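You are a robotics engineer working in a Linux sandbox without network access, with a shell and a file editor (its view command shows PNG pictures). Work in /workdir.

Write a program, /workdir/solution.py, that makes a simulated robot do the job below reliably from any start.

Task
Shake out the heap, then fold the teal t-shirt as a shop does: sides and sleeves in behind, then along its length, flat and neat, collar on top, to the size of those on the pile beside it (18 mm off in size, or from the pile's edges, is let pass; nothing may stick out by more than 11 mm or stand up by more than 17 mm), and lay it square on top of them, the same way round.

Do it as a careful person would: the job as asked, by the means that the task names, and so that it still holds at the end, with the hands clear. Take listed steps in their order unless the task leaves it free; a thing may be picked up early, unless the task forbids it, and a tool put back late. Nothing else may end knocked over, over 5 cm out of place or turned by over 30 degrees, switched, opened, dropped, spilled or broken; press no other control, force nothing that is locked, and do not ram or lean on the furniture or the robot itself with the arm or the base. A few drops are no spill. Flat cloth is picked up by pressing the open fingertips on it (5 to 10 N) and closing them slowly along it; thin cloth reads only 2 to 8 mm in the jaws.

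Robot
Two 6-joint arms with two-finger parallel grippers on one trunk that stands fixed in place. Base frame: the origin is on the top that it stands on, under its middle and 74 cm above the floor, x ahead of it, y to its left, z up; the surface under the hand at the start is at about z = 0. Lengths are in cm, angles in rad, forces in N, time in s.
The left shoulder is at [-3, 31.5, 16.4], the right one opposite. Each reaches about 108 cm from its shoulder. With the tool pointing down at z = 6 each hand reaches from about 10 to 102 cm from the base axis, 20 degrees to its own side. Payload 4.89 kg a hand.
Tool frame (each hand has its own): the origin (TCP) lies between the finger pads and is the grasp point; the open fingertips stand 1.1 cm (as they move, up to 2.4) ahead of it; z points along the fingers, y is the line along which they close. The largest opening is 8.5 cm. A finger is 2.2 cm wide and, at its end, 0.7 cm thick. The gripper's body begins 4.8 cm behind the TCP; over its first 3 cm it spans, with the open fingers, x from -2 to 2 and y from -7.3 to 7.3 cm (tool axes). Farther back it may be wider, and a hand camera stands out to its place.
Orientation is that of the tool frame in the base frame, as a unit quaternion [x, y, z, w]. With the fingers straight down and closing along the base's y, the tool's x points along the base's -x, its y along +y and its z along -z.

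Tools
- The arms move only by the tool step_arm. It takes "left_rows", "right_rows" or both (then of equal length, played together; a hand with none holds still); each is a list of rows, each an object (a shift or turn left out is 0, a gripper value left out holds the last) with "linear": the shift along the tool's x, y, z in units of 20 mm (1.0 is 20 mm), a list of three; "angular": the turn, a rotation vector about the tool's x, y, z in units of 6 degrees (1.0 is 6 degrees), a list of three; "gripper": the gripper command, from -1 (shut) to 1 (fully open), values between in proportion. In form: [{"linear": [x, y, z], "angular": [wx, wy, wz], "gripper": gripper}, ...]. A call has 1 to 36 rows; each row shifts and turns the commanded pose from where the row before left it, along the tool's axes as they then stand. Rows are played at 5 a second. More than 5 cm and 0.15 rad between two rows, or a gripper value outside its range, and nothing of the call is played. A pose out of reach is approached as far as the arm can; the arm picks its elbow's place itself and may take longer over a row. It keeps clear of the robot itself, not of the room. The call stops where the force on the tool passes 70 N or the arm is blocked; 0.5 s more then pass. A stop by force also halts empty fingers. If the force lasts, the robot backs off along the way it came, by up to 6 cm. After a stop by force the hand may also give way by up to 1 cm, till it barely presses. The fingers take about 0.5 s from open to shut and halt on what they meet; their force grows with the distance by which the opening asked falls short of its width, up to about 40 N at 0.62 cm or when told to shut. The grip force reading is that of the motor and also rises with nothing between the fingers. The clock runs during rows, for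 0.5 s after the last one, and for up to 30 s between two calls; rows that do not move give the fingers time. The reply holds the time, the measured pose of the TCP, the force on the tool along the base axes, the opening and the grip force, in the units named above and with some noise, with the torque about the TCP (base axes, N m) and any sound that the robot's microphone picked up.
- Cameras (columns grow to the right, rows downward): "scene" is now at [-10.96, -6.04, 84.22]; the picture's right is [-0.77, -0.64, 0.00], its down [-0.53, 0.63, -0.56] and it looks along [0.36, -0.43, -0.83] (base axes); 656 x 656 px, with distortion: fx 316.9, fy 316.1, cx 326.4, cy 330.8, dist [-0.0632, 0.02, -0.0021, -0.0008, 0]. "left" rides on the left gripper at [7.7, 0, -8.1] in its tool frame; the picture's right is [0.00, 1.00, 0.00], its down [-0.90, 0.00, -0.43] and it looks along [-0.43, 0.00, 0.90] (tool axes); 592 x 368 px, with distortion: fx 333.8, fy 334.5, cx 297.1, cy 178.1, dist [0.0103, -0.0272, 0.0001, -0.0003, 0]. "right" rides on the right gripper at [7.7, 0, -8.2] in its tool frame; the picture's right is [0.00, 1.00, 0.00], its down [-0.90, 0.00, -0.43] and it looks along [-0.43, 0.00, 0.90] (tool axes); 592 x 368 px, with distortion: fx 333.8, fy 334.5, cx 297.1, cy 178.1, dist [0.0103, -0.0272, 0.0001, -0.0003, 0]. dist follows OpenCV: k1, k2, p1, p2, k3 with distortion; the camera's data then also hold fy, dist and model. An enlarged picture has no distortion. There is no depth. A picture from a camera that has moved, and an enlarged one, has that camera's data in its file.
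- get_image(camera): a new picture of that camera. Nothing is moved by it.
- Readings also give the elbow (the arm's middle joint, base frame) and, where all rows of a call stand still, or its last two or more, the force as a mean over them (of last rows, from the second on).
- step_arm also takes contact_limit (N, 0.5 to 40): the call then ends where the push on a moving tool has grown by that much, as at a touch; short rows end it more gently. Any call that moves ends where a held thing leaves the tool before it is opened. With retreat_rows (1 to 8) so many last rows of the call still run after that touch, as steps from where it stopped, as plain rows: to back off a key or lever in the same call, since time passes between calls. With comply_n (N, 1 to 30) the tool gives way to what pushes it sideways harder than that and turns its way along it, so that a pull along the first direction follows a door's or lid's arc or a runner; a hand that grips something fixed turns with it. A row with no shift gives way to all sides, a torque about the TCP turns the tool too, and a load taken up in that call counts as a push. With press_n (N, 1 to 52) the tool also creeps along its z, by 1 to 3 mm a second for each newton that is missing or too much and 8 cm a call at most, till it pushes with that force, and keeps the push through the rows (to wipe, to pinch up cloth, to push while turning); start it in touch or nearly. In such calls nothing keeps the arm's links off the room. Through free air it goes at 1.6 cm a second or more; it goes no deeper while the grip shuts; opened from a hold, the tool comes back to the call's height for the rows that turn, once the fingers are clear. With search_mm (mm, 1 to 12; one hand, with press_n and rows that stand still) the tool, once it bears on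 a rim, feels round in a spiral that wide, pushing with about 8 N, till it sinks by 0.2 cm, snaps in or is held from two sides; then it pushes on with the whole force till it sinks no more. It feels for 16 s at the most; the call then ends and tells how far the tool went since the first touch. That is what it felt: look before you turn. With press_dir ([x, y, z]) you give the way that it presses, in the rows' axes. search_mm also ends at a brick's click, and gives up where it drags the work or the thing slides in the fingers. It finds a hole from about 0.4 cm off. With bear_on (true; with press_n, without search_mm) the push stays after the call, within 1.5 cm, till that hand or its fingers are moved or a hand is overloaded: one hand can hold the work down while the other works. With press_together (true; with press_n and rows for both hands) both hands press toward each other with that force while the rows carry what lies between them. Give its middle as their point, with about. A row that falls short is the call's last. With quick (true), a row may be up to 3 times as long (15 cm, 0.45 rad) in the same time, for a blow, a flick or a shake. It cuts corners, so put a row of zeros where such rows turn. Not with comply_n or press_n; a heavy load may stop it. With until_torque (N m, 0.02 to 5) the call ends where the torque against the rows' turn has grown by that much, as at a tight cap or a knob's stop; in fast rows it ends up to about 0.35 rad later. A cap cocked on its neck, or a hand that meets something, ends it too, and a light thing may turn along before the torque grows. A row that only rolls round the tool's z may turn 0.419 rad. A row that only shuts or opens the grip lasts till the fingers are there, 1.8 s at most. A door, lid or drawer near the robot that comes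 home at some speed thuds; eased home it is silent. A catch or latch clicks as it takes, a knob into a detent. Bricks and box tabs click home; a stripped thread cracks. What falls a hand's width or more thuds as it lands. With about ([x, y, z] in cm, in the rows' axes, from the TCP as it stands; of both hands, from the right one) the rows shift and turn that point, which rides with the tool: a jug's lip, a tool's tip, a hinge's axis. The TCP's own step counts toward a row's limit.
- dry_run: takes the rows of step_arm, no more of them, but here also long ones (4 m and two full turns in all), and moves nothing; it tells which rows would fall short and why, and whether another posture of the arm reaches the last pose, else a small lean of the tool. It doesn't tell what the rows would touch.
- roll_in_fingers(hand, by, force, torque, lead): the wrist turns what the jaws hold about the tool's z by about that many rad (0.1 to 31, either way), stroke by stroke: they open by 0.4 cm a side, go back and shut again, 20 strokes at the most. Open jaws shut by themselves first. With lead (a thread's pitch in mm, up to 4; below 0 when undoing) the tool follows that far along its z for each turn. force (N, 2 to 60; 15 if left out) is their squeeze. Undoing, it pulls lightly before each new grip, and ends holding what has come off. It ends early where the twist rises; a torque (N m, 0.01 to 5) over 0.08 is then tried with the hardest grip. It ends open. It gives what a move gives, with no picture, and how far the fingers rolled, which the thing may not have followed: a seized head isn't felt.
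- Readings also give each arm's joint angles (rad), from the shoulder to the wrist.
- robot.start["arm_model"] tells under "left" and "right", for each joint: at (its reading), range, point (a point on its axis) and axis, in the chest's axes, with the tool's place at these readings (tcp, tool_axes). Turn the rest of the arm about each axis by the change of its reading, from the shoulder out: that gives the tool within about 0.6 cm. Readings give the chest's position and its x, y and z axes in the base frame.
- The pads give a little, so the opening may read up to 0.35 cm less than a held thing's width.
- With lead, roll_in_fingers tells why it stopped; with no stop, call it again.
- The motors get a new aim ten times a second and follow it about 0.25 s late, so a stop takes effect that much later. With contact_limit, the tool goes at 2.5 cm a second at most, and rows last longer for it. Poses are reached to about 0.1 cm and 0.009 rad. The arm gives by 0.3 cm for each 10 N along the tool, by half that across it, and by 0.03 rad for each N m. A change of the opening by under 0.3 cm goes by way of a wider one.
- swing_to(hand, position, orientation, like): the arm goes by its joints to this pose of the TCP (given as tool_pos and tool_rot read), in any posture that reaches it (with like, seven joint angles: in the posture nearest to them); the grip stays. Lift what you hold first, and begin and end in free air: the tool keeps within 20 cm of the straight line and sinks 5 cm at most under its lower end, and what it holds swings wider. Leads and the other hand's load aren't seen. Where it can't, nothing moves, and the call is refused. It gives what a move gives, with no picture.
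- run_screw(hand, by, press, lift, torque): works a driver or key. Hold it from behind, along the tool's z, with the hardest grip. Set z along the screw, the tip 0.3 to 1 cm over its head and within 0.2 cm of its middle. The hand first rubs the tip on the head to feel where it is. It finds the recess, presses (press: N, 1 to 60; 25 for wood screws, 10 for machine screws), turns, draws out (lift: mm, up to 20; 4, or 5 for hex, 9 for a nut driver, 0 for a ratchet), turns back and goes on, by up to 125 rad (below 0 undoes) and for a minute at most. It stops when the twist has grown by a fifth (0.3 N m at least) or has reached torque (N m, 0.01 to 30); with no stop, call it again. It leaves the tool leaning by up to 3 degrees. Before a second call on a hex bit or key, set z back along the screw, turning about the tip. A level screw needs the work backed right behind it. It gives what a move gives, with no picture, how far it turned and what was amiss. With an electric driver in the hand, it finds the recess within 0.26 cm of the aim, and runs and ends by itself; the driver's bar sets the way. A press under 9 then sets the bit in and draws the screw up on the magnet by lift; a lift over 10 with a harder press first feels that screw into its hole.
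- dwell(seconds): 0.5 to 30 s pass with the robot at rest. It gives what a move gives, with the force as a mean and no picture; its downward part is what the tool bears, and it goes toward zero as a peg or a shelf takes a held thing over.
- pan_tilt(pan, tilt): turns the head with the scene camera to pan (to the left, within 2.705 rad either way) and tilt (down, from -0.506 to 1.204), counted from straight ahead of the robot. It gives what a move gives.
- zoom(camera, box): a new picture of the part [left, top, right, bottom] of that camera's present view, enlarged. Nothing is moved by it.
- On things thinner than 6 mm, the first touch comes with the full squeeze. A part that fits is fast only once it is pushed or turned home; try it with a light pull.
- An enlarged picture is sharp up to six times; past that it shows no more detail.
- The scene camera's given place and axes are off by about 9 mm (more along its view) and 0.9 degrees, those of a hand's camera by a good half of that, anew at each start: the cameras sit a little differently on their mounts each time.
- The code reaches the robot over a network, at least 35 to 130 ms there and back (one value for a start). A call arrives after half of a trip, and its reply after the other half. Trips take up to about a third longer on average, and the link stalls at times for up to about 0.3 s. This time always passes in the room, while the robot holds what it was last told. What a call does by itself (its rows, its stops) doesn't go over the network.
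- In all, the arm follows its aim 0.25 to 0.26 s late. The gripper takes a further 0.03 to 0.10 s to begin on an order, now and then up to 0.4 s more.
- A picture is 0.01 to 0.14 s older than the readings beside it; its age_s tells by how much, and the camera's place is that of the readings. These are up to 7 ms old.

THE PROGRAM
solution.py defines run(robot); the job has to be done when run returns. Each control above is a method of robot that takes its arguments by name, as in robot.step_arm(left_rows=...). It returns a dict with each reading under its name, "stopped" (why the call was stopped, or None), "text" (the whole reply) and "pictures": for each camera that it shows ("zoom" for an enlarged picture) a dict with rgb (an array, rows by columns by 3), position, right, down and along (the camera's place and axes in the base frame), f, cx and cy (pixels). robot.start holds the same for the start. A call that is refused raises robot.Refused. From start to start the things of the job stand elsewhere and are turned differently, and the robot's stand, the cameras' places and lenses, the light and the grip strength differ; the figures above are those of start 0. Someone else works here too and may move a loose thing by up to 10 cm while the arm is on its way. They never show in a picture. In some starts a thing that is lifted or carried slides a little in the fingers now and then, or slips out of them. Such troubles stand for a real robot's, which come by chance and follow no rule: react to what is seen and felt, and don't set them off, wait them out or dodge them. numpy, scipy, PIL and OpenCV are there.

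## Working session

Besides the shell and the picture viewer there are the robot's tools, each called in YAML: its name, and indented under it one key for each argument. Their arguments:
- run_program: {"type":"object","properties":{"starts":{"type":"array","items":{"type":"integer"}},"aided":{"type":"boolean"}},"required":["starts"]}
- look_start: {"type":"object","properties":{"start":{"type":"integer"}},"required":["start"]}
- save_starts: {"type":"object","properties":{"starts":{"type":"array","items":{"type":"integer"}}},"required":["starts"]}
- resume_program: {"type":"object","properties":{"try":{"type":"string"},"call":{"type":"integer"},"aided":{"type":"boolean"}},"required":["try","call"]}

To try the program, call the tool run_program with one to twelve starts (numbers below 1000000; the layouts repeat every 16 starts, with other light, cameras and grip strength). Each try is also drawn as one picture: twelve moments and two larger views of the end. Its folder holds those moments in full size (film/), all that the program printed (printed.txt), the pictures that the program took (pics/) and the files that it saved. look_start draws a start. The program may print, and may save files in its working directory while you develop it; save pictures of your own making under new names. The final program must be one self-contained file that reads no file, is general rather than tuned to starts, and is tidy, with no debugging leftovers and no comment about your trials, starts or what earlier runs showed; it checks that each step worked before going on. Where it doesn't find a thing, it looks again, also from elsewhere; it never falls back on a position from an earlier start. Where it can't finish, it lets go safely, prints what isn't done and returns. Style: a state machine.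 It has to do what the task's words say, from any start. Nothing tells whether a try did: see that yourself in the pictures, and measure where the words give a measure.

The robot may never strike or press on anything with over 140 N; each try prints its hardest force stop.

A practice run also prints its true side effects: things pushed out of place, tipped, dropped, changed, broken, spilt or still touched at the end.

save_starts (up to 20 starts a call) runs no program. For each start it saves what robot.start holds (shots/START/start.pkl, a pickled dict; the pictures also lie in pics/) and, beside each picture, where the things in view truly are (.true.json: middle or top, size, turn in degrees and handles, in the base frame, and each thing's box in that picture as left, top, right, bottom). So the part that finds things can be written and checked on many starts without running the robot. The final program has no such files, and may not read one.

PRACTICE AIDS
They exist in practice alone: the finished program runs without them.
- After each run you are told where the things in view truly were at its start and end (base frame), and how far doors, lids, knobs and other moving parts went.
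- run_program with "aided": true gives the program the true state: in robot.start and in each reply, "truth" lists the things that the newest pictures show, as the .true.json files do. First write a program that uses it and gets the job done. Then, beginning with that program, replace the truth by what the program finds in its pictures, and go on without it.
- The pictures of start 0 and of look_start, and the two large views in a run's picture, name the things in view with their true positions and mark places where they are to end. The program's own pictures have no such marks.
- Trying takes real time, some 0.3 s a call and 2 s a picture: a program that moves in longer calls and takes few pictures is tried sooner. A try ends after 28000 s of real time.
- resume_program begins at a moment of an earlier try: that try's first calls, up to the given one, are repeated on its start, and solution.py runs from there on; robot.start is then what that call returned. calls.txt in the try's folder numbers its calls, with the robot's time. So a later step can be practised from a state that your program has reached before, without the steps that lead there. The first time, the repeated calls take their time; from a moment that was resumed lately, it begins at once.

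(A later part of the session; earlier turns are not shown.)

```bash
cd /workdir && sed -n 331,640p dev/p3_job.py; cat dev/dbg.py dev/e13.py dev/e14.py
```

```text
        return self.shake_out

    def take_pair(self, shirt, name, left, right):
        """Pinches two handles, if the hands can get at them this way round."""
        worker = self.worker
        turn, apart = nearest(90 - heading(left[0] - right[0]), 0), np.linalg.norm(left[0] - right[0])
        grips = {h: worker.grip_for(h, *spot, later=turn) for h, spot in zip(HANDS, (left, right))}
        if abs(turn) > 115 or apart < 18 or self.pile.beyond(np.array([left[0], right[0]])).min() < 3:
            return False
        if not worker.can_pinch(grips):
            return False
        self.hangs.append(name)
        self.span = SPANS[name]
        worker.pinch(grips, shirt)
        return True

    def right_way_round(self, shirt, lie):
        """Whether the shirt lies face down in front of the robot, with the collar toward it."""
        self.shirt = shirt
        self.centre, self.axis = body_frame(shirt, lie)
        return (shirt.front is None and self.axis[0] < -0.95 and abs(self.centre[1]) < 5
                and self.centre[0] - HEM[1] < self.worker.wall - 4)

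    def outward(self, hand):
        return -SIDE[hand] * left_of(self.axis)

    def creasing(self):
        """By how much the outline falls short of that of a smooth body with even shoulders."""
        def extent(d, offset):
            return (self.shirt.reach(self.centre, d, offset) - self.centre) @ d

        axis, outs = self.axis, [self.outward(h) for h in HANDS]
        if min(((self.shirt.outline - self.centre) @ out).max() for out in outs) < 15.5:
            return np.inf
        sides = [extent(out, v * axis) for out in outs for v in (-20, -12, -4, 1)]
        hem = [extent(-axis, 14 * out) for out in outs]
        shoulders = [extent(axis, 8.3 * out) for out in outs]
        slopes = [extent(axis, 12 * out) - extent(axis, 16 * out) for out in outs]
        faults = [16.4 - min(sides), 22.9 - min(hem), 22 - min(shoulders), np.ptp(shoulders) - 1.3, max(slopes) - 2.3]
        note("flat", self.centre, axis, "faults", np.array(faults))
        return max(faults)

    def sleeve_spot(self, out):
        """The point on the outline to take a sleeve by, a little below the shoulder's end."""
        offsets = self.shirt.outline - self.centre
        along = (offsets @ self.axis)[(offsets @ (out + 0.3 * self.axis)).argmax()]
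        return self.shirt.reach(self.centre, out, max(along - 1.8, 9) * self.axis)

    def smooth_shoulders(self):
        """Draws the sleeves apart on the table, which pulls the pleats out from between them."""
        worker, outs, lean = self.worker, {h: self.outward(h) for h in HANDS}, (18, 0)
        self.smoothings += 1
        worker.pinch({h: Grip(self.sleeve_spot(out), out, jaw_yaw(out, 0), worker.bite(2.6)) for h, out in outs.items()},
                     self.shirt)
        middle, turn, apart = worker.pair()
        worker.both(middle, 2.2, turn, lean=lean).go()
        worker.both(middle, 2.2, turn, min(apart + 14, 52), lean, step=0.5).go(contact_limit=2.5)
        note("smoothed", apart, worker.pair()[2])
        worker.both(middle, 1.3, turn, worker.pair()[2] - 0.6, lean)
        worker.release(outs, 2)
        worker.park()
        return self.inspect

    # ---- states: folding

    def fold_line(self):
        """How far from the middle the sides are folded; a little is left for the folds to ease out."""
        return self.pile.width / 2 - 0.4

    def fold_side(self, hand, taper):
        """Folds in the side and sleeve by this hand, drawing the sleeve on until the fold is seen to be in place."""
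        worker, shirt, centre, axis, other = self.worker, self.shirt, self.centre, self.axis, OTHER[hand]
        out, line, bite = self.outward(hand), self.fold_line(), worker.bite(2.5)
        grips = {hand: Grip(shirt.reach(centre, out, -20 * axis), out, jaw_yaw(out, 0), bite),
                 other: Grip(self.sleeve_spot(out), out, jaw_yaw(out, 180 * SIDE[hand]), bite)}
        if min((g.xy - centre) @ out for g in grips.values()) < line + 3:
            self.resume = self.inspect
            raise Setback("the side does not lie open")
        edges = worker.pinch(grips, shirt)
        ends = {h: edges[h] + out * (bite - 2 * ((g.xy - centre) @ out - line - 0.3)) for h, g in grips.items()}
        ends[hand] -= 2 * taper * out
        worker.arc(ends, {hand: 1.2, other: 1.4 if hand == "right" else 2.2}, 10)
        worker.go()
        seen = self.overview(0.8).edge - centre
        fold = seen[(abs(seen @ axis - 14) < 6) & (seen @ out > line - 2)] @ out
        excess = np.percentile(fold, 60) - line if len(fold) > 6 else 0.0
        note("excess", excess, len(fold))
        worker.by([other], -out * np.clip(2 * excess - 0.5, 0, 5), step=2.5)
        worker.release(every(HANDS, -out))
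        worker.fast({h: pose(worker.at[h][:2] + (12 * (h != hand), 12 * SIDE[h]), 28, g.yaw / 2) for h, g in grips.items()})
        worker.park()

    def fold_first_side(self):
        self.fold_side("right", 0.2)
        return self.check_first_side

    def check_first_side(self):
        self.resume = self.inspect
        self.shirt, out = self.overview(0.8), self.outward("right")
        distance, slope, bulge = self.shirt.side(self.centre, out, self.axis, (-21, 19))
        off = distance - self.fold_line()
        print("  first fold %.1f from its line, slope %.3f, bulge %.1f" % (off, slope, bulge))
        if abs(off) > 1.5 or abs(slope) > 0.075 or bulge > 1.0:
            raise Setback("the first side is not folded cleanly")
        self.centre, self.axis = self.centre + out * off, unit(self.axis + slope * out)
        self.resume = self.check_first_side
        return self.fold_second_side

    def fold_second_side(self):
        self.fold_side("left", 0.4)
        return self.check_strip

    def check_strip(self):
        self.resume = self.inspect
        self.shirt = self.overview(0.8)
        strip = Box.fit(self.shirt, self.axis)
        print("  strip:", strip)
        if strip.length < 30:
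            return self.check_piece
        if not -2.5 < strip.width - self.pile.width < 0.9 or strip.bulge > 1.4 or strip.length < 44:
            raise Setback("the sides are not folded cleanly")
        self.resume = self.check_strip
        return self.fold_length

    def corner_spots(self, shirt, box, d, inset):
        """For each hand the point on a folded piece's end toward d that lies the inset from its side."""
        spots = {}
        for hand in HANDS:
            out = left_of(d) * np.sign(left_of(d)[1]) * SIDE[hand]
            side = (shirt.reach(box.centre, out, d * (box.length / 2 - 5.5)) - box.centre) @ out
            spots[hand] = shirt.reach(box.centre, d, out * (side - inset))
        return spots

    def fold_length(self):
        """Folds the hem up to the shoulders."""
        worker, shirt = self.worker, self.shirt
        strip = Box.fit(shirt, self.axis)
        axis, bite = strip.axis, worker.bite(2.6)
        hem, shoulders = ({h: Grip(xy, -axis, jaw_yaw(axis, -90 * SIDE[h]), bite)
                           for h, xy in self.corner_spots(shirt, strip, s * axis, 2.2).items()} for s in (-1, 1))
        ends = worker.locate(shoulders, shirt, thickness=0.6)
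        worker.pinch(hem, shirt, thickness=0.6)
        start, end = worker.pair()[0], (ends["left"] + ends["right"]) / 2 - (bite - 2.0) * axis
        way = unit(end - start)
        mirrored = {h: worker.at[h][:2] + way * ((start + end - 2 * worker.at[h][:2]) @ way) for h in HANDS}
        worker.arc(mirrored, every(HANDS, 2.4), 12, 16 * X)
        worker.release(every(HANDS, axis))
        worker.park()
        return self.check_piece

    def check_piece(self):
        self.folded_piece()
        self.resume = self.check_piece
        return self.fetch_pile

    def folded_piece(self):
        """Looks at the shirt folded on the table; one that is not of the pile's size must be spread again."""
        resume, self.resume = self.resume, self.inspect
        self.shirt = self.overview(1.3)
        piece = Box.fit(self.shirt, self.axis)
        print("  folded shirt:", piece)
        if not (-2.3 < piece.width - self.pile.width < 1.3 and -1.4 < piece.length - self.pile.length < 2.7 and piece.bulge < 1.4):
            raise Setback("the folded shirt is not neat")
        self.resume = resume
        return piece

    # ---- states: onto the pile

    def fetch_pile(self):
        """Slides the pile next to the folded shirt, where both hands reach it."""
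        side = SIDE[self.pile_hand]
        beside = (side * self.shirt.outline[:, 1]).max() + 2.4 + self.pile.width / 2
        goal = np.array([self.lane_end(), side * beside])
        self.look_at_pile(self.pile.centre)
        if np.linalg.norm(self.pile.centre - goal) > 2.5:
            self.slide_pile(goal)
        top, collar, _ = self.measure(see_pile, goal, PILE_HEIGHT - 1)
        self.pile = top.grown(PILE_RIM)
        print("  pile:", self.pile)
        note("collar", collar)
        self.worker.park()
        if collar < 0.8:
            print("  the pile's collar faces the robot, and the shirt cannot be turned over that way")
            return self.give_up
        if np.linalg.norm(self.pile.centre - goal) > 3.5 or self.pile.axis[0] < 0.97:
            raise Setback("the pile did not come along")
        return self.stack

    def stack(self):
        """Lifts the folded shirt by its fold and turns it over onto the pile, collar up."""
        worker, pile = self.worker, self.pile
        piece = self.folded_piece()
        axis, bite = piece.axis, worker.bite(3.2)
        grips = {h: Grip(xy, -axis, jaw_yaw(axis, -90 * SIDE[h]), bite)
                 for h, xy in self.corner_spots(self.shirt, piece, -axis, 2.4).items()}
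        worker.pinch(grips, self.shirt, thickness=1.0, press=9)
        self.resume = self.inspect
        middle, turn, _ = worker.pair()
        held = np.mean([g.xy + bite * axis for g in grips.values()], 0) - piece.centre
        drop = piece.length / 2 - held @ axis
        worker.both(middle + 0.35 * drop * axis, 0.6 * drop, turn, step=2.8)
        worker.both(middle + 0.6 * drop * axis, drop + 8, turn, step=4.5)
        turn = heading(pile.axis) - 0.5 * nearest(turn - heading(-axis), 0)
        goal = pile.centre + pile.axis * (bite + 0.7 - pile.length / 2) - left_of(pile.axis) * (held @ left_of(axis))
        start = goal + pile.axis * (drop + 4.5)
        lean = np.array([12, -8 * SIDE[self.pile_hand]])
        worker.both(start, drop + 8, turn, step=4.5).wait().go()
        worker.check_hold()
        worker.both(start, drop + 3, turn, step=4.5)
        for s in np.linspace(0, 1, 10)[1:]:
            worker.both(start + (goal - start) * s, PILE_HEIGHT + 1 + (drop - 2) * (1 - s ** 1.5), turn, lean=lean * s, step=8)
        worker.release(every(HANDS, -pile.axis), 2)
        worker.park()
        return self.check_stack

    def on_pile(self):
        """How the shirt lies on the pile: what is wrong with it, if anything, and how far it overhangs at the sides."""
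        pile = self.pile
        top, collar, patches = self.measure(see_shirt, pile.centre, PILE_HEIGHT + 1.1)
        self.worker.park()
        across = [(patch.outline - pile.centre) @ left_of(pile.axis) for patch in patches]
        overhang = np.mean([(a.max(), -a.min()) for a in across], 0) - pile.width / 2
        size = max(abs(top.width - pile.width), abs(top.length - pile.length))
        edges = max(abs(pile.beyond(top.corners())).max(), *overhang)
        print("  on the pile: %s; %.1f off in size, %.1f from the edges" % (top, size, edges))
        note("collar", collar, "overhang", overhang)
        face_up = any(patch.front is not None and (patch.front - top.centre) @ pile.axis < 0 for patch in patches)
        faults = {"does not lie collar up": not face_up, "is not of the pile's size": size > 1.8,
                  "does not lie square on the pile": edges > 1.8, "has an edge that sticks out": top.bulge > 1.1}
        return next((fault for fault, found in faults.items() if found), None), overhang.max()

    def check_stack(self):
        """Tucks in the sides where they have eased out; a shirt that is still not neat is folded anew."""
        self.fault, overhang = self.on_pile()
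        if 0.6 < overhang < 4:
            self.worker.tuck_in(self.pile, 6.0, overhang + 1.2)
            self.fault, overhang = self.on_pile()
        if self.fault and (self.visits["stack"] < 4 or overhang > 4):
            raise Setback("the shirt " + self.fault)
        self.stacked, self.resume = True, self.return_pile
        self.push_pile_home()
        return self.finish

    def push_pile_home(self):
        hand, pile, worker = self.pile_hand, self.pile, self.worker
        lane = self.lane()
        if abs(lane - pile.centre[1]) > 3.5:
            back = Y * np.sign(pile.centre[1] - lane)
            edge = pile.centre + 0.7 * X + back * pile.width / 2
            worker.push(hand, edge, edge + Y * (lane - pile.centre[1]), [heading(back)] * 2)
            self.locate_stack(np.array([pile.centre[0], lane]))
        pile = self.pile
        goal = np.array([self.home.centre[0] + 1.0, lane])
        if pile.centre[0] - goal[0] > 2:
            angles = [heading(pile.axis), np.clip(heading(self.home.axis), -8, 8) / 2]
            ends = [centre + (pile.length / 2 + 1.2) * toward(angle) for centre, angle in zip((pile.centre, goal), angles)]
            worker.push(hand, *ends, angles)
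            self.locate_stack(goal)

    def locate_stack(self, xy):
        top = Box.fit(self.close_look("pile", see_shirt, self.pile_hand, xy, PILE_HEIGHT + 1.2), self.pile.axis)
        print("  pile:", top)
        self.pile = self.pile.moved(top.centre, top.axis)

    def return_pile(self):
        self.locate_stack(self.pile.centre)
        self.push_pile_home()
        return self.finish

    def finish(self):
        if np.linalg.norm(self.pile.centre - self.home.centre) > 4:
            raise Setback("the pile is not back in its place")
        self.worker.by([self.pile_hand], 10 * X, 6).go()
        print("Not done: the shirt %s." % self.fault if self.fault else "Done: the folded shirt lies square on the pile.")

    # ---- states: when things go wrong

    def recover(self):
        self.worker.let_go(PILE_HEIGHT * self.pile_moved)
        if min(self.worker.reading[h + "_opening"] for h in HANDS) < OPEN / 2:
            print("  a gripper no longer opens")
            return self.give_up
        return self.resume if self.worker.misses < 3 or self.resume == self.survey else self.inspect

    def give_up(self):
        """Lets go, and puts the pile back if it can."""
        try:
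            self.worker.let_go(PILE_HEIGHT * self.pile_moved)
            if self.pile_moved and not self.stacked:
                with suppress(Setback):
                    self.look_at_pile(self.pile.centre)
                self.slide_pile(self.home.centre)
                self.worker.park()
        except (Setback, self.worker.robot.Refused) as setback:
            print("  setback:", setback)
        print("Not done: " + ("the pile is not back in its place." if self.stacked else "the shirt is not folded and on the pile."))


def run(robot):
    Job(robot).run()


# ---- development aids
import time, pickle, sys, builtins
np.set_printoptions(precision=2, suppress=True, linewidth=200)
_D=dict(log=None,n=0,t0=time.time(),calls=0)
def log(*a):
    if _D['log'] is None: _D['log']=open('log.txt','w')
    builtins.print(*a,file=_D['log'],flush=True)
def print(*a): builtins.print(*a); log('>>',*a)
def note(*a): log('  -',*[('%.2f'%x if isinstance(x,(float,np.floating)) else x) for x in a])
_call=Arms.call
def _logged(s,name,**k):
    o=_call(s,name,**k); _D['calls']+=1
    fr=sys._getframe(1); names=[]
    while fr and len(names)<2:
        if fr.f_code.co_name not in('go','picture','<lambda>','<dictcomp>','<listcomp>','snap','_pic'): names.append(fr.f_code.co_name)
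        fr=fr.f_back
    tag='<'.join(names); f=lambda v:' '.join('%.1f'%x for x in v); r=s.reading; _D['tag']=names[0]; _D['truth']=o.get('truth')
    if name not in('get_image','zoom'):
        log('#%d'%_D['calls'],tag,'t',r['time_s'],'r%.0f'%(time.time()-_D['t0']),*[f"| {f(s.measured(h)[:3])} F {f(r[h+'_force'])} o{r[h+'_opening']} g{r[h+'_grip_force']:.0f}" for h in HANDS if name!='step_arm' or h+'_rows' in k])
        for l in o['text'].split('\n'):
            if not l.startswith(('left_','right_','chest','head','time','left joints allow','right joints allow')) and l.strip(): log('    !',l[:220])
    return o
Arms.call=_logged
_picture=Arms.picture
def _pic(s,camera,box=None):
    p=_picture(s,camera,box); _D['n']+=1; nm='%03d_%s_%s'%(_D['n'],_D.pop('name',_D['tag']).replace('picture_from_',''),camera[0])
    cv2.imwrite(nm+'.jpg',p['rgb'][...,::-1]); pickle.dump({**p,'truth':_D['truth'],'call':_D['calls'],'read':{a:v for a,v in s.reading.items() if a not in('pictures','arm_model')}},open(nm+'.pkl','wb'))
    log('   pic',nm,'#%d'%_D['calls']); return p
Arms.picture=_pic
def snap(arms,name,camera,box=None):
    _D['name']=name; return arms.picture(camera,box)
_jrun=Job.run
def _run(s):
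    _D['job']=s; return _jrun(s)
Job.run=_run
_insp=Job.inspect
def inspect(s):
    return s.give_up if s.worker.reading['time_s']>_D.get('cap',300) else _insp(s)
Job.inspect=inspect
MOST_VISITS['recover']=8
def tlog(tag):
    for t in _D.get('truth') or []: log('  T',tag,t['name'][:12],*[str(t[k]).replace(' ','') for k in t if k not in('name','box')])
_hold=Worker.check_hold
def _h(s):
    f=sys._getframe(1)
    if 'stack' in (f.f_code.co_name,f.f_back.f_code.co_name): snap(s,'stack_'+f.f_code.co_name,'scene',HANG_VIEW if f.f_code.co_name=='stack' else OVERVIEW)
    return _hold(s)
Worker.check_hold=_h
_meas=Job.measure
def _m(s,*a):
    r=_meas(s,*a); tlog('measure'); return r
Job.measure=_m
_fp=Job.folded_piece
def _f(s):
    try: return _fp(s)
    finally: tlog('piece')
Job.folded_piece=_f

# ---- experiment aids
_D['cap']=400
def profile(j,xy,z,name):
    w=j.worker; h='left'; d=toward(90)
    w.fast({h:pose(np.array(xy)+17*d,z+16,90,45*d)},{h:OPEN}).go(); snap(w,name,h); w.park()
_op=Job.on_pile
def on_pile(s):
    profile(s,s.pile.centre,4,'profile'); return _op(s)
Job.on_pile=on_pile
_fin=Job.finish
def finish(s):
    snap(s.worker,'end',s.pile_hand); tlog('end'); return _fin(s)
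Job.finish=finish

def run(robot):
    j=Job(robot); w=j.worker
    j.survey(); j.clear_table(); tlog('end'); w.park()
    if int(robot.start['pictures']['scene']['rgb'].sum())%2: return
    for h in HANDS:
      for lean in (0,16,28):
        out=[]
        for y in (8,5,2):
            w.to({h:pose((20,SIDE[h]*y),20,-90*SIDE[h],(lean,0))},{h:3.0},step=10,turn=.3).go()
            out.append([x for x in (11,10,9,8,7,6,5) if w.reachable({h:pose((x,SIDE[h]*y),2.4,-90*SIDE[h],(lean,0))},{h:pose((x,SIDE[h]*y),10.4,-90*SIDE[h],(lean,0))})][-1:])
        print(h,lean,out)
      w.park()
```

```bash
cd /workdir && cat dev/p1_see.py
```

```text
# -------------------------------------------------------------------- seeing

WOOD = np.array([0.24, -0.42])


def project(picture, points):
    ray = points - picture["position"]
    depth = ray @ picture["along"]
    seen = depth > 0.5 * np.linalg.norm(ray, axis=-1)
    x, y = (ray @ picture[axis] / np.where(seen, depth, 1e3) for axis in ("right", "down"))
    if picture.get("dist") is not None:
        k1, k2, p1, p2, k3 = picture["dist"]
        r = x * x + y * y
        scale = 1 + k1 * r + k2 * r ** 2 + k3 * r ** 3
        x, y = (x * scale + 2 * p1 * x * y + p2 * (r + 2 * x * x),
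                y * scale + 2 * p2 * x * y + p1 * (r + 2 * y * y))
    pixels = np.stack([picture["f"] * x + picture["cx"], picture.get("fy", picture["f"]) * y + picture["cy"]], -1)
    return np.where(seen[..., None], pixels, -9).astype(np.float32)


class Plan:
    """A level grid onto which pictures are redrawn as if seen from straight above."""

    def __init__(self, low, high, cell):
        self.low, self.cell = np.array(low, float), cell
        self.xy = np.stack(np.meshgrid(*(np.arange(a, b, cell) for a, b in zip(low, high)), indexing="ij"), -1)

    @classmethod
    def around(cls, xy, radius, cell):
        return cls(np.subtract(xy, radius), np.add(xy, radius + 1e-6), cell)

    def view(self, picture, z):
        pixels = project(picture, np.dstack([self.xy, np.full(self.xy.shape[:2], z)]))
        return cv2.remap(picture["rgb"], pixels[..., 0], pixels[..., 1], cv2.INTER_LINEAR)

    def sample(self, field, xy):
        return ndimage.map_coordinates(field, np.moveaxis((xy - self.low) / self.cell, -1, 0), order=1, mode="nearest")

    def distance(self, mask):
        """Distance to the mask's outline, below zero inside it."""
        inside, outside = (cv2.distanceTransform(m.astype(np.uint8), cv2.DIST_L2, cv2.DIST_MASK_PRECISE)
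                           for m in (mask, ~mask))
        return np.clip(np.where(mask, 0.5 - inside, outside - 0.5) * self.cell, -99, 99)


def chroma(rgb, cast=(0.0, 0.0)):
    """Red and blue against green, on a log scale, and the green itself."""
    red, green, blue = np.moveaxis(cv2.GaussianBlur(rgb.astype(np.float32), (0, 0), 0.8) + 2, -1, 0)
    return np.log(red / green) - cast[0], np.log(blue / green) - cast[1], green


def colour_cast(picture):
    """How far this camera's colours are off, judged by the wood in front of the robot."""
    red, blue, _ = chroma(Plan((15, -40), (54, 40), 0.5).view(picture, 0))
    wood = (red > 0.06) & (red < 0.42) & (blue < -0.2)
    return np.array([np.median(red[wood]), np.median(blue[wood])]) - WOOD if wood.sum() > 200 else np.zeros(2)


def morph(mask, operation, size):
    return cv2.morphologyEx(mask.astype(np.uint8), operation, np.ones((size, size), np.uint8)) > 0


def main_parts(mask):
    labels, count = ndimage.label(morph(mask, cv2.MORPH_OPEN, 3))
    sizes = np.bincount(labels.ravel())[1:]
    return np.isin(labels, 1 + np.flatnonzero(sizes > 0.08 * sizes.max())) if count else labels > 0


def colours(rgb, cast):
    """Masks of the teal shirt, of the yellow print on its front, of the pile's orange top and of bare wood."""
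    red, blue, green = chroma(rgb, cast)
    teal = morph(main_parts((red + blue < -0.46) & (red < -0.3)), cv2.MORPH_DILATE, 5) & (red < -0.15)
    yellow = np.zeros_like(teal)
    if teal.any():
        bright = green > 1.18 * np.median(green[teal])
        labels, _ = ndimage.label(morph(bright & (blue < -0.64) & (red > -0.05) & (red < 0.38), cv2.MORPH_OPEN, 3))
        yellow = np.isin(labels, labels[morph(teal, cv2.MORPH_DILATE, 7) & (labels > 0)])
        teal = ndimage.binary_fill_holes(morph(teal | yellow, cv2.MORPH_CLOSE, 5))
    orange = (red > 0.38) & (red - blue > 0.96) & ~teal
    if orange.any():
        orange = main_parts(orange & (red > np.percentile(red[orange], 70) - 0.14))
    return teal, yellow, ndimage.binary_fill_holes(orange), (red > 0.1) & (blue < -0.22) & ~teal & ~orange


class Patch:
    """What a picture shows of a thing, in plan. Its edge is the part of its outline that nothing hides."""

    def __init__(self, plan, mask, ground):
        self.plan, self.mask = plan, mask
        self.points = plan.xy[mask]
        self.area = len(self.points) * plan.cell ** 2
        self.centre = self.points.mean(0)
        self.outside = plan.distance(mask)
        self.off_ground = plan.distance(ground)
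        contours = cv2.findContours(mask.astype(np.uint8), cv2.RETR_EXTERNAL, cv2.CHAIN_APPROX_NONE)[0]
        self.outline = np.vstack(contours)[:, 0, ::-1] * plan.cell + plan.low
        self.edge = self.outline[plan.sample(self.off_ground, self.outline) < 0.9]
        self.shown = len(self.edge) / len(self.outline)
        self.front = None

    def reach(self, origin, d, offset):
        """The outline's farthest point along d, on the line that passes the origin at that offset."""
        across = unit(offset) if np.any(offset) else left_of(d)
        near = self.outline[abs((self.outline - origin - offset) @ across) < 1.1]
        if not len(near):
            raise Setback("the shirt is not where it was laid")
        return origin + offset + d * ((near - origin) @ d).max()

    def tip(self, d):
        """The outline's farthest point along d, and the way that it points."""
        along = self.outline @ d
        farthest = self.outline[along.argmax()]
        tip = self.outline[(along > along.max() - 0.4) & (np.linalg.norm(self.outline - farthest, axis=1) < 3)].mean(0)
        return tip, unit(tip - self.points[np.linalg.norm(self.points - tip, axis=1) < 6].mean(0))

    def corners(self):
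        """Tips all round, with the share of their surroundings that the thing covers."""
        tips = [self.tip(toward(angle)) for angle in range(0, 360, 15)]
        return [(xy, out, (np.linalg.norm(self.points - xy, axis=1) < 5).sum() * self.plan.cell ** 2 / (25 * np.pi))
                for xy, out in tips]

    def side(self, origin, out, axis, span):
        """A line through the outline on that side: its distance at the origin, its slope and the worst bulge."""
        stations = np.arange(*span, 1.5)
        distances = np.array([(self.reach(origin, out, axis * v) - origin) @ out for v in stations])
        undented = distances > np.percentile(distances, 70) - 2.2
        stations, distances = stations[undented], distances[undented]
        slope, distance = np.polyfit(stations, distances, 1)
        return distance, slope, (distances - distance - slope * stations).max()


def see_shirt(picture, plan, z=0.5):
    teal, yellow, orange, wood = colours(plan.view(picture, z), picture["cast"])
    if teal.sum() * plan.cell ** 2 < 8:
        return None
    shirt = Patch(plan, teal, wood | orange)
    if yellow.sum() * plan.cell ** 2 > 1.5:
        shirt.front = plan.xy[yellow].mean(0)
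    return shirt


def see_pile(picture, plan, z):
    _, _, orange, wood = colours(plan.view(picture, z), picture["cast"])
    return Patch(plan, orange, wood) if orange.sum() * plan.cell ** 2 > 25 else None


def table_end(picture, origin, d, farthest):
    """How far from the origin the wood ends along d, or the farthest if it goes on."""
    steps = np.arange(0, farthest, 0.25)
    xy = origin + steps[:, None, None] * d + np.arange(-14, 14, 0.5)[:, None] * left_of(d)
    pixels = project(picture, np.dstack([xy, np.zeros(xy.shape[:2])]))
    red, blue, _ = chroma(cv2.remap(picture["rgb"], pixels[..., 0], pixels[..., 1], cv2.INTER_LINEAR), picture["cast"])
    wood = ((red - blue > 0.54) & (red > 0.12)).mean(1) > 0.12
    ends = np.flatnonzero(morph(wood[:, None], cv2.MORPH_OPEN, 7))
    return steps[ends[-1]] if len(ends) else 0.0


class Box:
    """The rectangle that a folded piece fills; bulge tells how far anything sticks out of its sides."""

    def __init__(self, centre, axis, width, length, bulge=0.0):
        self.centre, self.axis, self.width, self.length, self.bulge = centre, axis, width, length, bulge

    @classmethod
    def fit(cls, patch, axis):
        """The rectangle whose axis lies nearest to the given one; a corner of the patch may be hidden."""
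        def gaps(angle):
            outline = turned(patch.outline, -np.radians(angle))
            return np.minimum(abs(outline - np.percentile(outline, (4, 96), axis=0)[:, None]).min((0, 2)), 1).sum()

        centre, axis = patch.centre, toward(nearest(min(range(90), key=gaps), heading(axis), 90))
        for _ in range(2):
            along, across = (patch.outline - centre) @ axis, (patch.outline - centre) @ left_of(axis)
            first, last = np.percentile(along, (1, 99))
            centre, length = centre + axis * (first + last) / 2, last - first
            left, right = (patch.side(centre, s * left_of(axis), axis, (-0.36 * length, 0.36 * length)) for s in (1, -1))
            bulge = max(across.max() - left[0], -across.min() - right[0])
            centre = centre + left_of(axis) * (left[0] - right[0]) / 2
            axis = unit(axis + left_of(axis) * (left[1] - right[1]) / 2)
        return cls(centre, axis, left[0] + right[0], length, bulge)

    @classmethod
    def mean(cls, boxes):
        parts = [np.mean([getattr(b, name) for b in boxes], 0) for name in ("centre", "axis", "width", "length", "bulge")]
        return cls(parts[0], unit(parts[1]), *parts[2:])

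    def grown(self, rim):
        return Box(self.centre, self.axis, self.width + 2 * rim, self.length + 2 * rim, self.bulge)

    def moved(self, centre, axis):
        return Box(np.asarray(centre, float), axis, self.width, self.length)

    def beyond(self, xy):
        """How far points lie outside the rectangle; below zero inside it."""
        offset = xy - self.centre
        return np.maximum(abs(offset @ self.axis) - self.length / 2, abs(offset @ left_of(self.axis)) - self.width / 2)

    def corners(self):
        return np.array([self.centre + (a * self.length * self.axis + b * self.width * left_of(self.axis)) / 2
                         for a in (1, -1) for b in (1, -1)])

    def __str__(self):
        return "%.1f x %.1f at (%.1f, %.1f) heading %.0f, bulge %.1f" % (
            self.width, self.length, *self.centre, heading(self.axis), self.bulge)


def collar_score(picture, box, z):
    """How much more the seams of a collar show at the box's forward end than at the other; above 1 if it is there."""
    plan = Plan.around(box.centre, 18, 0.15)
    shade = np.log(chroma(plan.view(picture, z))[2])
    seams = np.minimum(abs(cv2.GaussianBlur(shade, (0, 0), 1.5) - cv2.GaussianBlur(shade, (0, 0), 5)), 0.04)
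    along, across = (plan.xy - box.centre) @ box.axis, (plan.xy - box.centre) @ left_of(box.axis)
    ahead, behind = (seams[(abs(s * along - box.length / 2 + 5.5) < 3) & (abs(across) < 5)].mean() for s in (1, -1))
    return ahead / behind


# A t-shirt's outline about its middle: across, and from the hem toward the collar.
HEM, ARMPIT, CUFF_LOW, CUFF_TOP, NECK = np.array([[17.6, -23.9], [17.6, 5.4], [21.4, 4.6], [26.6, 14.2], [5.8, 24.2]])
HALF_OUTLINE = np.array([HEM, ARMPIT, CUFF_LOW, CUFF_TOP, NECK])
PATTERN = np.vstack([HALF_OUTLINE, [[0, 23.5]], HALF_OUTLINE[::-1] * (-1, 1)])
PATTERN_RIM = np.vstack([np.linspace(a, b, max(1, round(np.linalg.norm(b - a) / 3)), endpoint=False)
                         for a, b in zip(PATTERN, np.roll(PATTERN, -1, 0))])
PATTERN_PLAN = Plan.around((0, 0), 70, 0.2)
PATTERN_DISTANCE = PATTERN_PLAN.distance(cv2.fillPoly(
    np.zeros(PATTERN_PLAN.xy.shape[:2], np.uint8),
    [np.round((PATTERN - PATTERN_PLAN.low)[:, ::-1] / PATTERN_PLAN.cell).astype(np.int32)], 1) > 0)
PRINT = np.array([[0, 7.0]])
ROLL = 0.8
# Places to hold it by: the corner, the point on the edge beside it, and the way out of the cloth there.
HANDLES = {
    "hem": (HEM, HEM - 1.9 * X, -Y),
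    "side": (HEM, HEM + 2 * Y, X),
    "cuff": (CUFF_TOP, CUFF_TOP + 2 * unit(CUFF_LOW - CUFF_TOP), unit(CUFF_TOP - NECK)),
}


def laid(lie, uv):
    """Where pattern points come to lie, and how far they are on the unfolded side of the fold.

    A lie is x, y, turn (rad), the fold's normal (rad) and the fold's distance from the origin.
    """
    lie = np.asarray(lie)[..., None, :]
    normal = turned(X, lie[..., 3])
    xy = turned(uv, lie[..., 2]) + lie[..., :2]
    depth = (xy * normal).sum(-1) - lie[..., 4]
    return xy - 2 * np.minimum(depth, 0)[..., None] * normal, depth


def layers(lie, xy):
    """Distances of table points from the part that lies as it is, from the part folded over, and from the fold."""
    lie = np.asarray(lie)[..., None, :]
    normal = turned(X, lie[..., 3])
    depth = (xy * normal).sum(-1) - lie[..., 4]
    kept, folded = (PATTERN_PLAN.sample(PATTERN_DISTANCE, turned(p - lie[..., :2], -lie[..., 2]))
                    for p in (xy, xy - 2 * depth[..., None] * normal))
    return kept, folded, depth


def misfits(lie, shirt, edge):
    kept, folded, depth = layers(lie, edge)
    rim, rim_depth = laid(lie, PATTERN_RIM)
    in_view = (shirt.plan.sample(shirt.off_ground, rim) < 1.5) & (abs(rim_depth) > 1.5)
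    parts = [np.maximum(np.minimum(kept, folded), ROLL - depth),
             np.maximum(shirt.plan.sample(shirt.outside, rim), 0) * in_view]
    if shirt.front is not None:
        stray = np.linalg.norm(laid(lie, PRINT)[0] - shirt.front, axis=-1)
        parts.append(np.repeat(np.maximum(stray - 4.5, 0), len(edge) // 8, -1))
    return np.concatenate(parts, -1)


def fit_lies(shirt):
    """The flat lie and the once-folded lie that explain the outline best, each with its misfit."""
    edge = shirt.edge[np.linspace(0, len(shirt.edge) - 1, 110).astype(int)]
    turns = np.radians(np.arange(0, 360, 12))

    def cost(lie, points):
        return np.mean(np.sqrt(1 + np.minimum(misfits(lie, shirt, points) ** 2, 64)) - 1, -1)

    def refined(lie, free):
        steps = np.diag([0.1, 0.1, 0.004, 0.002, 0.1])[:free]

        def slopes(x):
            ahead, behind = (misfits(np.r_[x, lie[free:]] + s * steps, shirt, edge) for s in (1, -1))
            return ((ahead - behind) / (2 * steps.sum(1)[:, None])).T

        x = optimize.least_squares(lambda x: misfits(np.r_[x, lie[free:]], shirt, edge), lie[:free], slopes,
                                   loss="soft_l1", x_scale=[1, 1, 0.04, 0.04, 1][:free], max_nfev=25).x
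        return cost(np.r_[x, lie[free:]], edge), np.r_[x, lie[free:]]

    def best(guesses, count, free):
        chosen = []
        for lie in guesses[np.argsort(cost(guesses, edge[::3]))[:60]]:
            if len(chosen) < count and all(abs(nearest(lie[2] - c[2], 0, 2 * np.pi)) > 0.3 for c in chosen):
                chosen.append(lie)
        return [refined(lie, free) for lie in chosen]

    flat = best(np.array([[*shirt.centre, turn, 0, -200] for turn in turns]), 2, 3)
    folded = []
    hull = cv2.approxPolyDP(cv2.convexHull(shirt.outline.astype(np.float32)), 1.2, True)[:, 0].astype(float)
    for a, b in sorted(zip(hull, np.roll(hull, -1, 0)), key=lambda ends: -np.linalg.norm(ends[1] - ends[0]))[:3]:
        along = unit(b - a)
        normal = left_of(along) * np.sign(left_of(along) @ (shirt.centre - a))
        foot = a + along * (along @ (shirt.centre - a))
        folded += best(np.array([[*(foot + along * i + normal * j), turn, np.radians(heading(normal)), normal @ a - ROLL]
                                 for i in range(-9, 10, 3) for j in range(0, 25, 3) for turn in turns]), 4, 5)
    return [min(fits, key=lambda fit: fit[0]) for fits in (flat, folded)]


def body_frame(shirt, lie):
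    """Middle of a flat shirt and the way to its collar, going by the body alone, since sleeves lie as they like."""
    def distances(x, points):
        return PATTERN_PLAN.sample(PATTERN_DISTANCE, turned(points - x[:2], -x[2]))

    x = lie[:3]
    for _ in range(3):
        u, v = turned(shirt.edge - x[:2], -x[2]).T
        body = shirt.edge[((v > -19) & (v < 3)) | ((abs(v) > 17) & (abs(u) < 14))]
        x = optimize.least_squares(distances, x, "3-point", loss="soft_l1", f_scale=0.3, x_scale=[1, 1, 0.05],
                                   args=(body,)).x
    return x[:2], turned(Y, x[2])


def find_handle(shirt, lie, name, mirror, inset=0.0):
    """The point on the outline at a handle and the way out there; None if other cloth lies over or under it."""
    corner, point, out = (np.multiply(v, (mirror, 1)) for v in HANDLES[name])
    point = point + inset * unit(point - corner)
    (corner, point, inner, deep), depth = laid(lie, np.array([corner, point, point - out, point - 4 * out]))
    if abs(depth[1]) < 7:
        along = left_of(turned(X, lie[3]))
        tip, out = shirt.tip(along * np.sign(along @ (point - shirt.centre)))
        return (tip, out) if np.linalg.norm(tip - point) < 9 else None
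    kept, folded, _ = layers(lie, np.array([point, deep]))
    near = shirt.outline[np.linalg.norm(shirt.outline - point, axis=1) < (3 if inset else 6.5)]
    if (folded if depth[1] > 0 else kept).min() < 0.5 or len(near) < 8:
        return None
    out = unit(point - inner)
    if not inset:
        point = point + near[(near @ unit(out + unit(corner - point))).argmax()] - corner
    ahead = near[abs((near - point) @ left_of(out)) < 0.8]
    return point + out * ((ahead - point) @ out).max(initial=0), out


def hem_direction(shirt):
    """The way to an end of the outline that is as wide and as square as a hem; None if there is no such end."""
    rim = np.array([(0, u) for u in range(-15, 16, 3)] + [(-v, s * HEM[0]) for s in (1, -1) for v in range(3, 22, 3)])

    def misfit(angle):
        along, across = turned(shirt.outline, -np.radians(angle)).T
        near = across[along > along.max() - 8]
        middle = np.array([along.max() - 0.4, (near.max() + near.min()) / 2])
        return abs(shirt.plan.sample(shirt.outside, turned(middle + rim, np.radians(angle)))).mean()

    angle = min(range(0, 360, 2), key=misfit)
    return toward(angle) if misfit(angle) < 0.9 else None


def hem_handles(shirt, d):
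    """Handles beside the two corners at the outline's end toward d; none unless these are a hem's width apart."""
    corners = [shirt.tip(unit(d + 0.7 * s * left_of(d)))[0] for s in (1, -1)]
    if not 24 < np.linalg.norm(corners[0] - corners[1]) < 39:
        return []
    handles = []
    for corner, other in zip(corners, corners[::-1]):
        ring = shirt.outline[abs(np.linalg.norm(shirt.outline - corner, axis=1) - 7) < 0.5]
        along = unit(ring[(ring @ unit(other - corner)).argmax()] - corner)
        out = left_of(along) * np.sign(left_of(along) @ d)
        near = shirt.outline[np.linalg.norm(shirt.outline - corner, axis=1) < 4]
        point = corner + 1.9 * along
        handles.append((point + out * ((near - point) @ out)[abs((near - point) @ along) < 0.8].max(initial=0), out))
    return handles


def handle_pairs(shirt, lie, rough_lie):
    """Named pairs of handles to hang the shirt by, the most promising first; a covered handle is None."""
    if rough_lie is not None:
        d = -turned(Y, rough_lie[2])
    else:
        d = hem_direction(shirt) if lie is None else None
    end = [] if d is None else hem_handles(shirt, d)
    if lie is None:
        return [("hem", *end)] if end else []
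    hem, side, cuff = ([find_handle(shirt, lie, name, mirror) for mirror in (1, -1)] for name in ("hem", "side", "cuff"))
    beside = [spot or find_handle(shirt, lie, "hem", mirror, 3.5) or find_handle(shirt, lie, "hem", mirror, 7)
              for spot, mirror in zip(hem, (1, -1))]
    sides = sorted(zip(side, cuff), key=lambda pair: sum(spot[0][0] for spot in pair if spot))
    return [("hem", *hem), ("hem", *(end or [None])), ("cuff", *cuff), *(("side", *pair) for pair in sides), ("hem", *beside)]
```

```bash
cd /workdir && ls runs/ | tail -30; for s in 122 74; do echo == $s; grep -v '^   pic' runs/025_start$s/log.txt | cut -c1-230 | grep -v 'dry_run' | tail -22; done
```

```text
021_start43
021_start45
021_start46
022_start39
023_start48
023_start49
023_start50
023_start51
023_start52
023_start53
023_start54
023_start55
023_start56
023_start57
023_start58
023_start59
024_start106
024_start122
024_start138
024_start58
024_start74
024_start75
024_start90
024_start91
025_start122
025_start138
025_start58
025_start74
025_start75
025_start91
== 122
#1 survey<run t 1.1 r1 | 53.9 15.6 30.1 F 0.0 0.8 0.0 o8.53 g0 | 51.3 -28.2 24.8 F -0.1 0.1 -0.1 o8.53 g0
#2 park<survey t 2.8 r2 | 46.4 19.9 41.7 F 0.6 -0.1 -0.3 o8.53 g0 | 46.1 -20.3 41.6 F 0.1 -0.4 0.2 o8.53 g0
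#6 side_view<survey t 4.6 r6 | 43.1 -26.0 42.2 F 0.3 -0.4 0.6 o8.53 g0
>>   table ends at x 61.9 and y -50.0
#8 picture_from_above<close_look t 7.8 r9 | 8.4 -9.9 30.3 F -0.5 0.4 -0.1 o8.53 g0
>>   pile: 21.5 x 24.5 at (-2.9, -22.6) heading 4, bulge 0.4
#10 drag<slide_pile t 9.2 r11 | 1.4 -17.9 5.6 F 0.2 0.2 0.6 o8.01 g0
#11 drag<slide_pile t 10.7 r13 | 1.3 -18.2 4.1 F -0.5 0.2 0.3 o8.01 g0
    ! stopped in row 3 (right hand): the force on the tool changed by as much as was asked; the commanded pose now lies on the row's line, as far along as the tool got
#12 drag<slide_pile t 17.7 r21 | 45.2 -31.4 2.2 F -8.6 13.8 41.1 o8.65 g21
#13 drag<slide_pile t 18.8 r23 | 45.0 -32.0 5.1 F -0.1 -1.1 0.4 o8.5 g0
    ! stopped in row 2 (right hand): the held thing left the tool; the commanded pose is now the measured one
== 74
    ! every row is in reach
#156 reachable<run t 53.3 r74 | 46.0 19.1 42.3 F 0.4 -0.6 -0.2 o8.53 g0 | 20.2 -4.9 20.2 F 0.6 0.4 0.3 o3.0 g0
    ! every row is in reach
#157 reachable<run t 53.3 r75 | 46.0 19.1 42.3 F 0.4 -0.6 -0.2 o8.53 g0 | 20.2 -4.9 20.2 F 0.6 0.4 0.3 o3.0 g0
    ! right hand would fall short: row 2 (row 2: the arm would meet the robot's body; short by 1.5 cm and 0.0 rad; another posture of the arm reaches the last pose)
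#158 run<<module> t 54.9 r75 | 19.9 -1.9 20.0 F -0.1 0.4 0.3 o3.0 g0
#159 reachable<run t 54.9 r75 | 46.0 19.1 42.3 F -0.6 0.3 0.0 o8.53 g0 | 19.9 -1.9 20.0 F -0.1 0.4 0.3 o3.0 g0
    ! every row is in reach
#160 reachable<run t 54.9 r75 | 46.0 19.1 42.3 F -0.6 0.3 0.0 o8.53 g0 | 19.9 -1.9 20.0 F -0.1 0.4 0.3 o3.0 g0
    ! every row is in reach
#161 reachable<run t 54.9 r76 | 46.0 19.1 42.3 F -0.6 0.3 0.0 o8.53 g0 | 19.9 -1.9 20.0 F -0.1 0.4 0.3 o3.0 g0
    ! every row is in reach
#162 reachable<run t 54.9 r76 | 46.0 19.1 42.3 F -0.6 0.3 0.0 o8.53 g0 | 19.9 -1.9 20.0 F -0.1 0.4 0.3 o3.0 g0
    ! every row is in reach
#163 reachable<run t 54.9 r76 | 46.0 19.1 42.3 F -0.6 0.3 0.0 o8.53 g0 | 19.9 -1.9 20.0 F -0.1 0.4 0.3 o3.0 g0
    ! right hand would fall short: row 2 (row 2: the arm would meet the robot's body; short by 1.1 cm and 0.0 rad; another posture of the arm reaches the last pose)
#164 reachable<run t 54.9 r76 | 46.0 19.1 42.3 F -0.6 0.3 0.0 o8.53 g0 | 19.9 -1.9 20.0 F -0.1 0.4 0.3 o3.0 g0
    ! right hand would fall short: row 2 (row 2: the arm would meet the robot's body; short by 2.2 cm and 0.0 rad; another posture of the arm reaches the last pose)
#165 reachable<run t 54.9 r77 | 46.0 19.1 42.3 F -0.6 0.3 0.0 o8.53 g0 | 19.9 -1.9 20.0 F -0.1 0.4 0.3 o3.0 g0
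    ! right hand would fall short: row 2, 3 (row 2: the arm would meet the robot's body; short by 2.6 cm and 0.0 rad; another posture of the arm reaches the last pose)
>> right 28 [[5], [6], [8]]
#166 park<run t 57.2 r78 | 46.0 20.4 41.9 F 1.2 0.3 0.5 o8.53 g0 | 45.9 -19.7 42.5 F -1.1 -0.1 0.0 o8.53 g0
```

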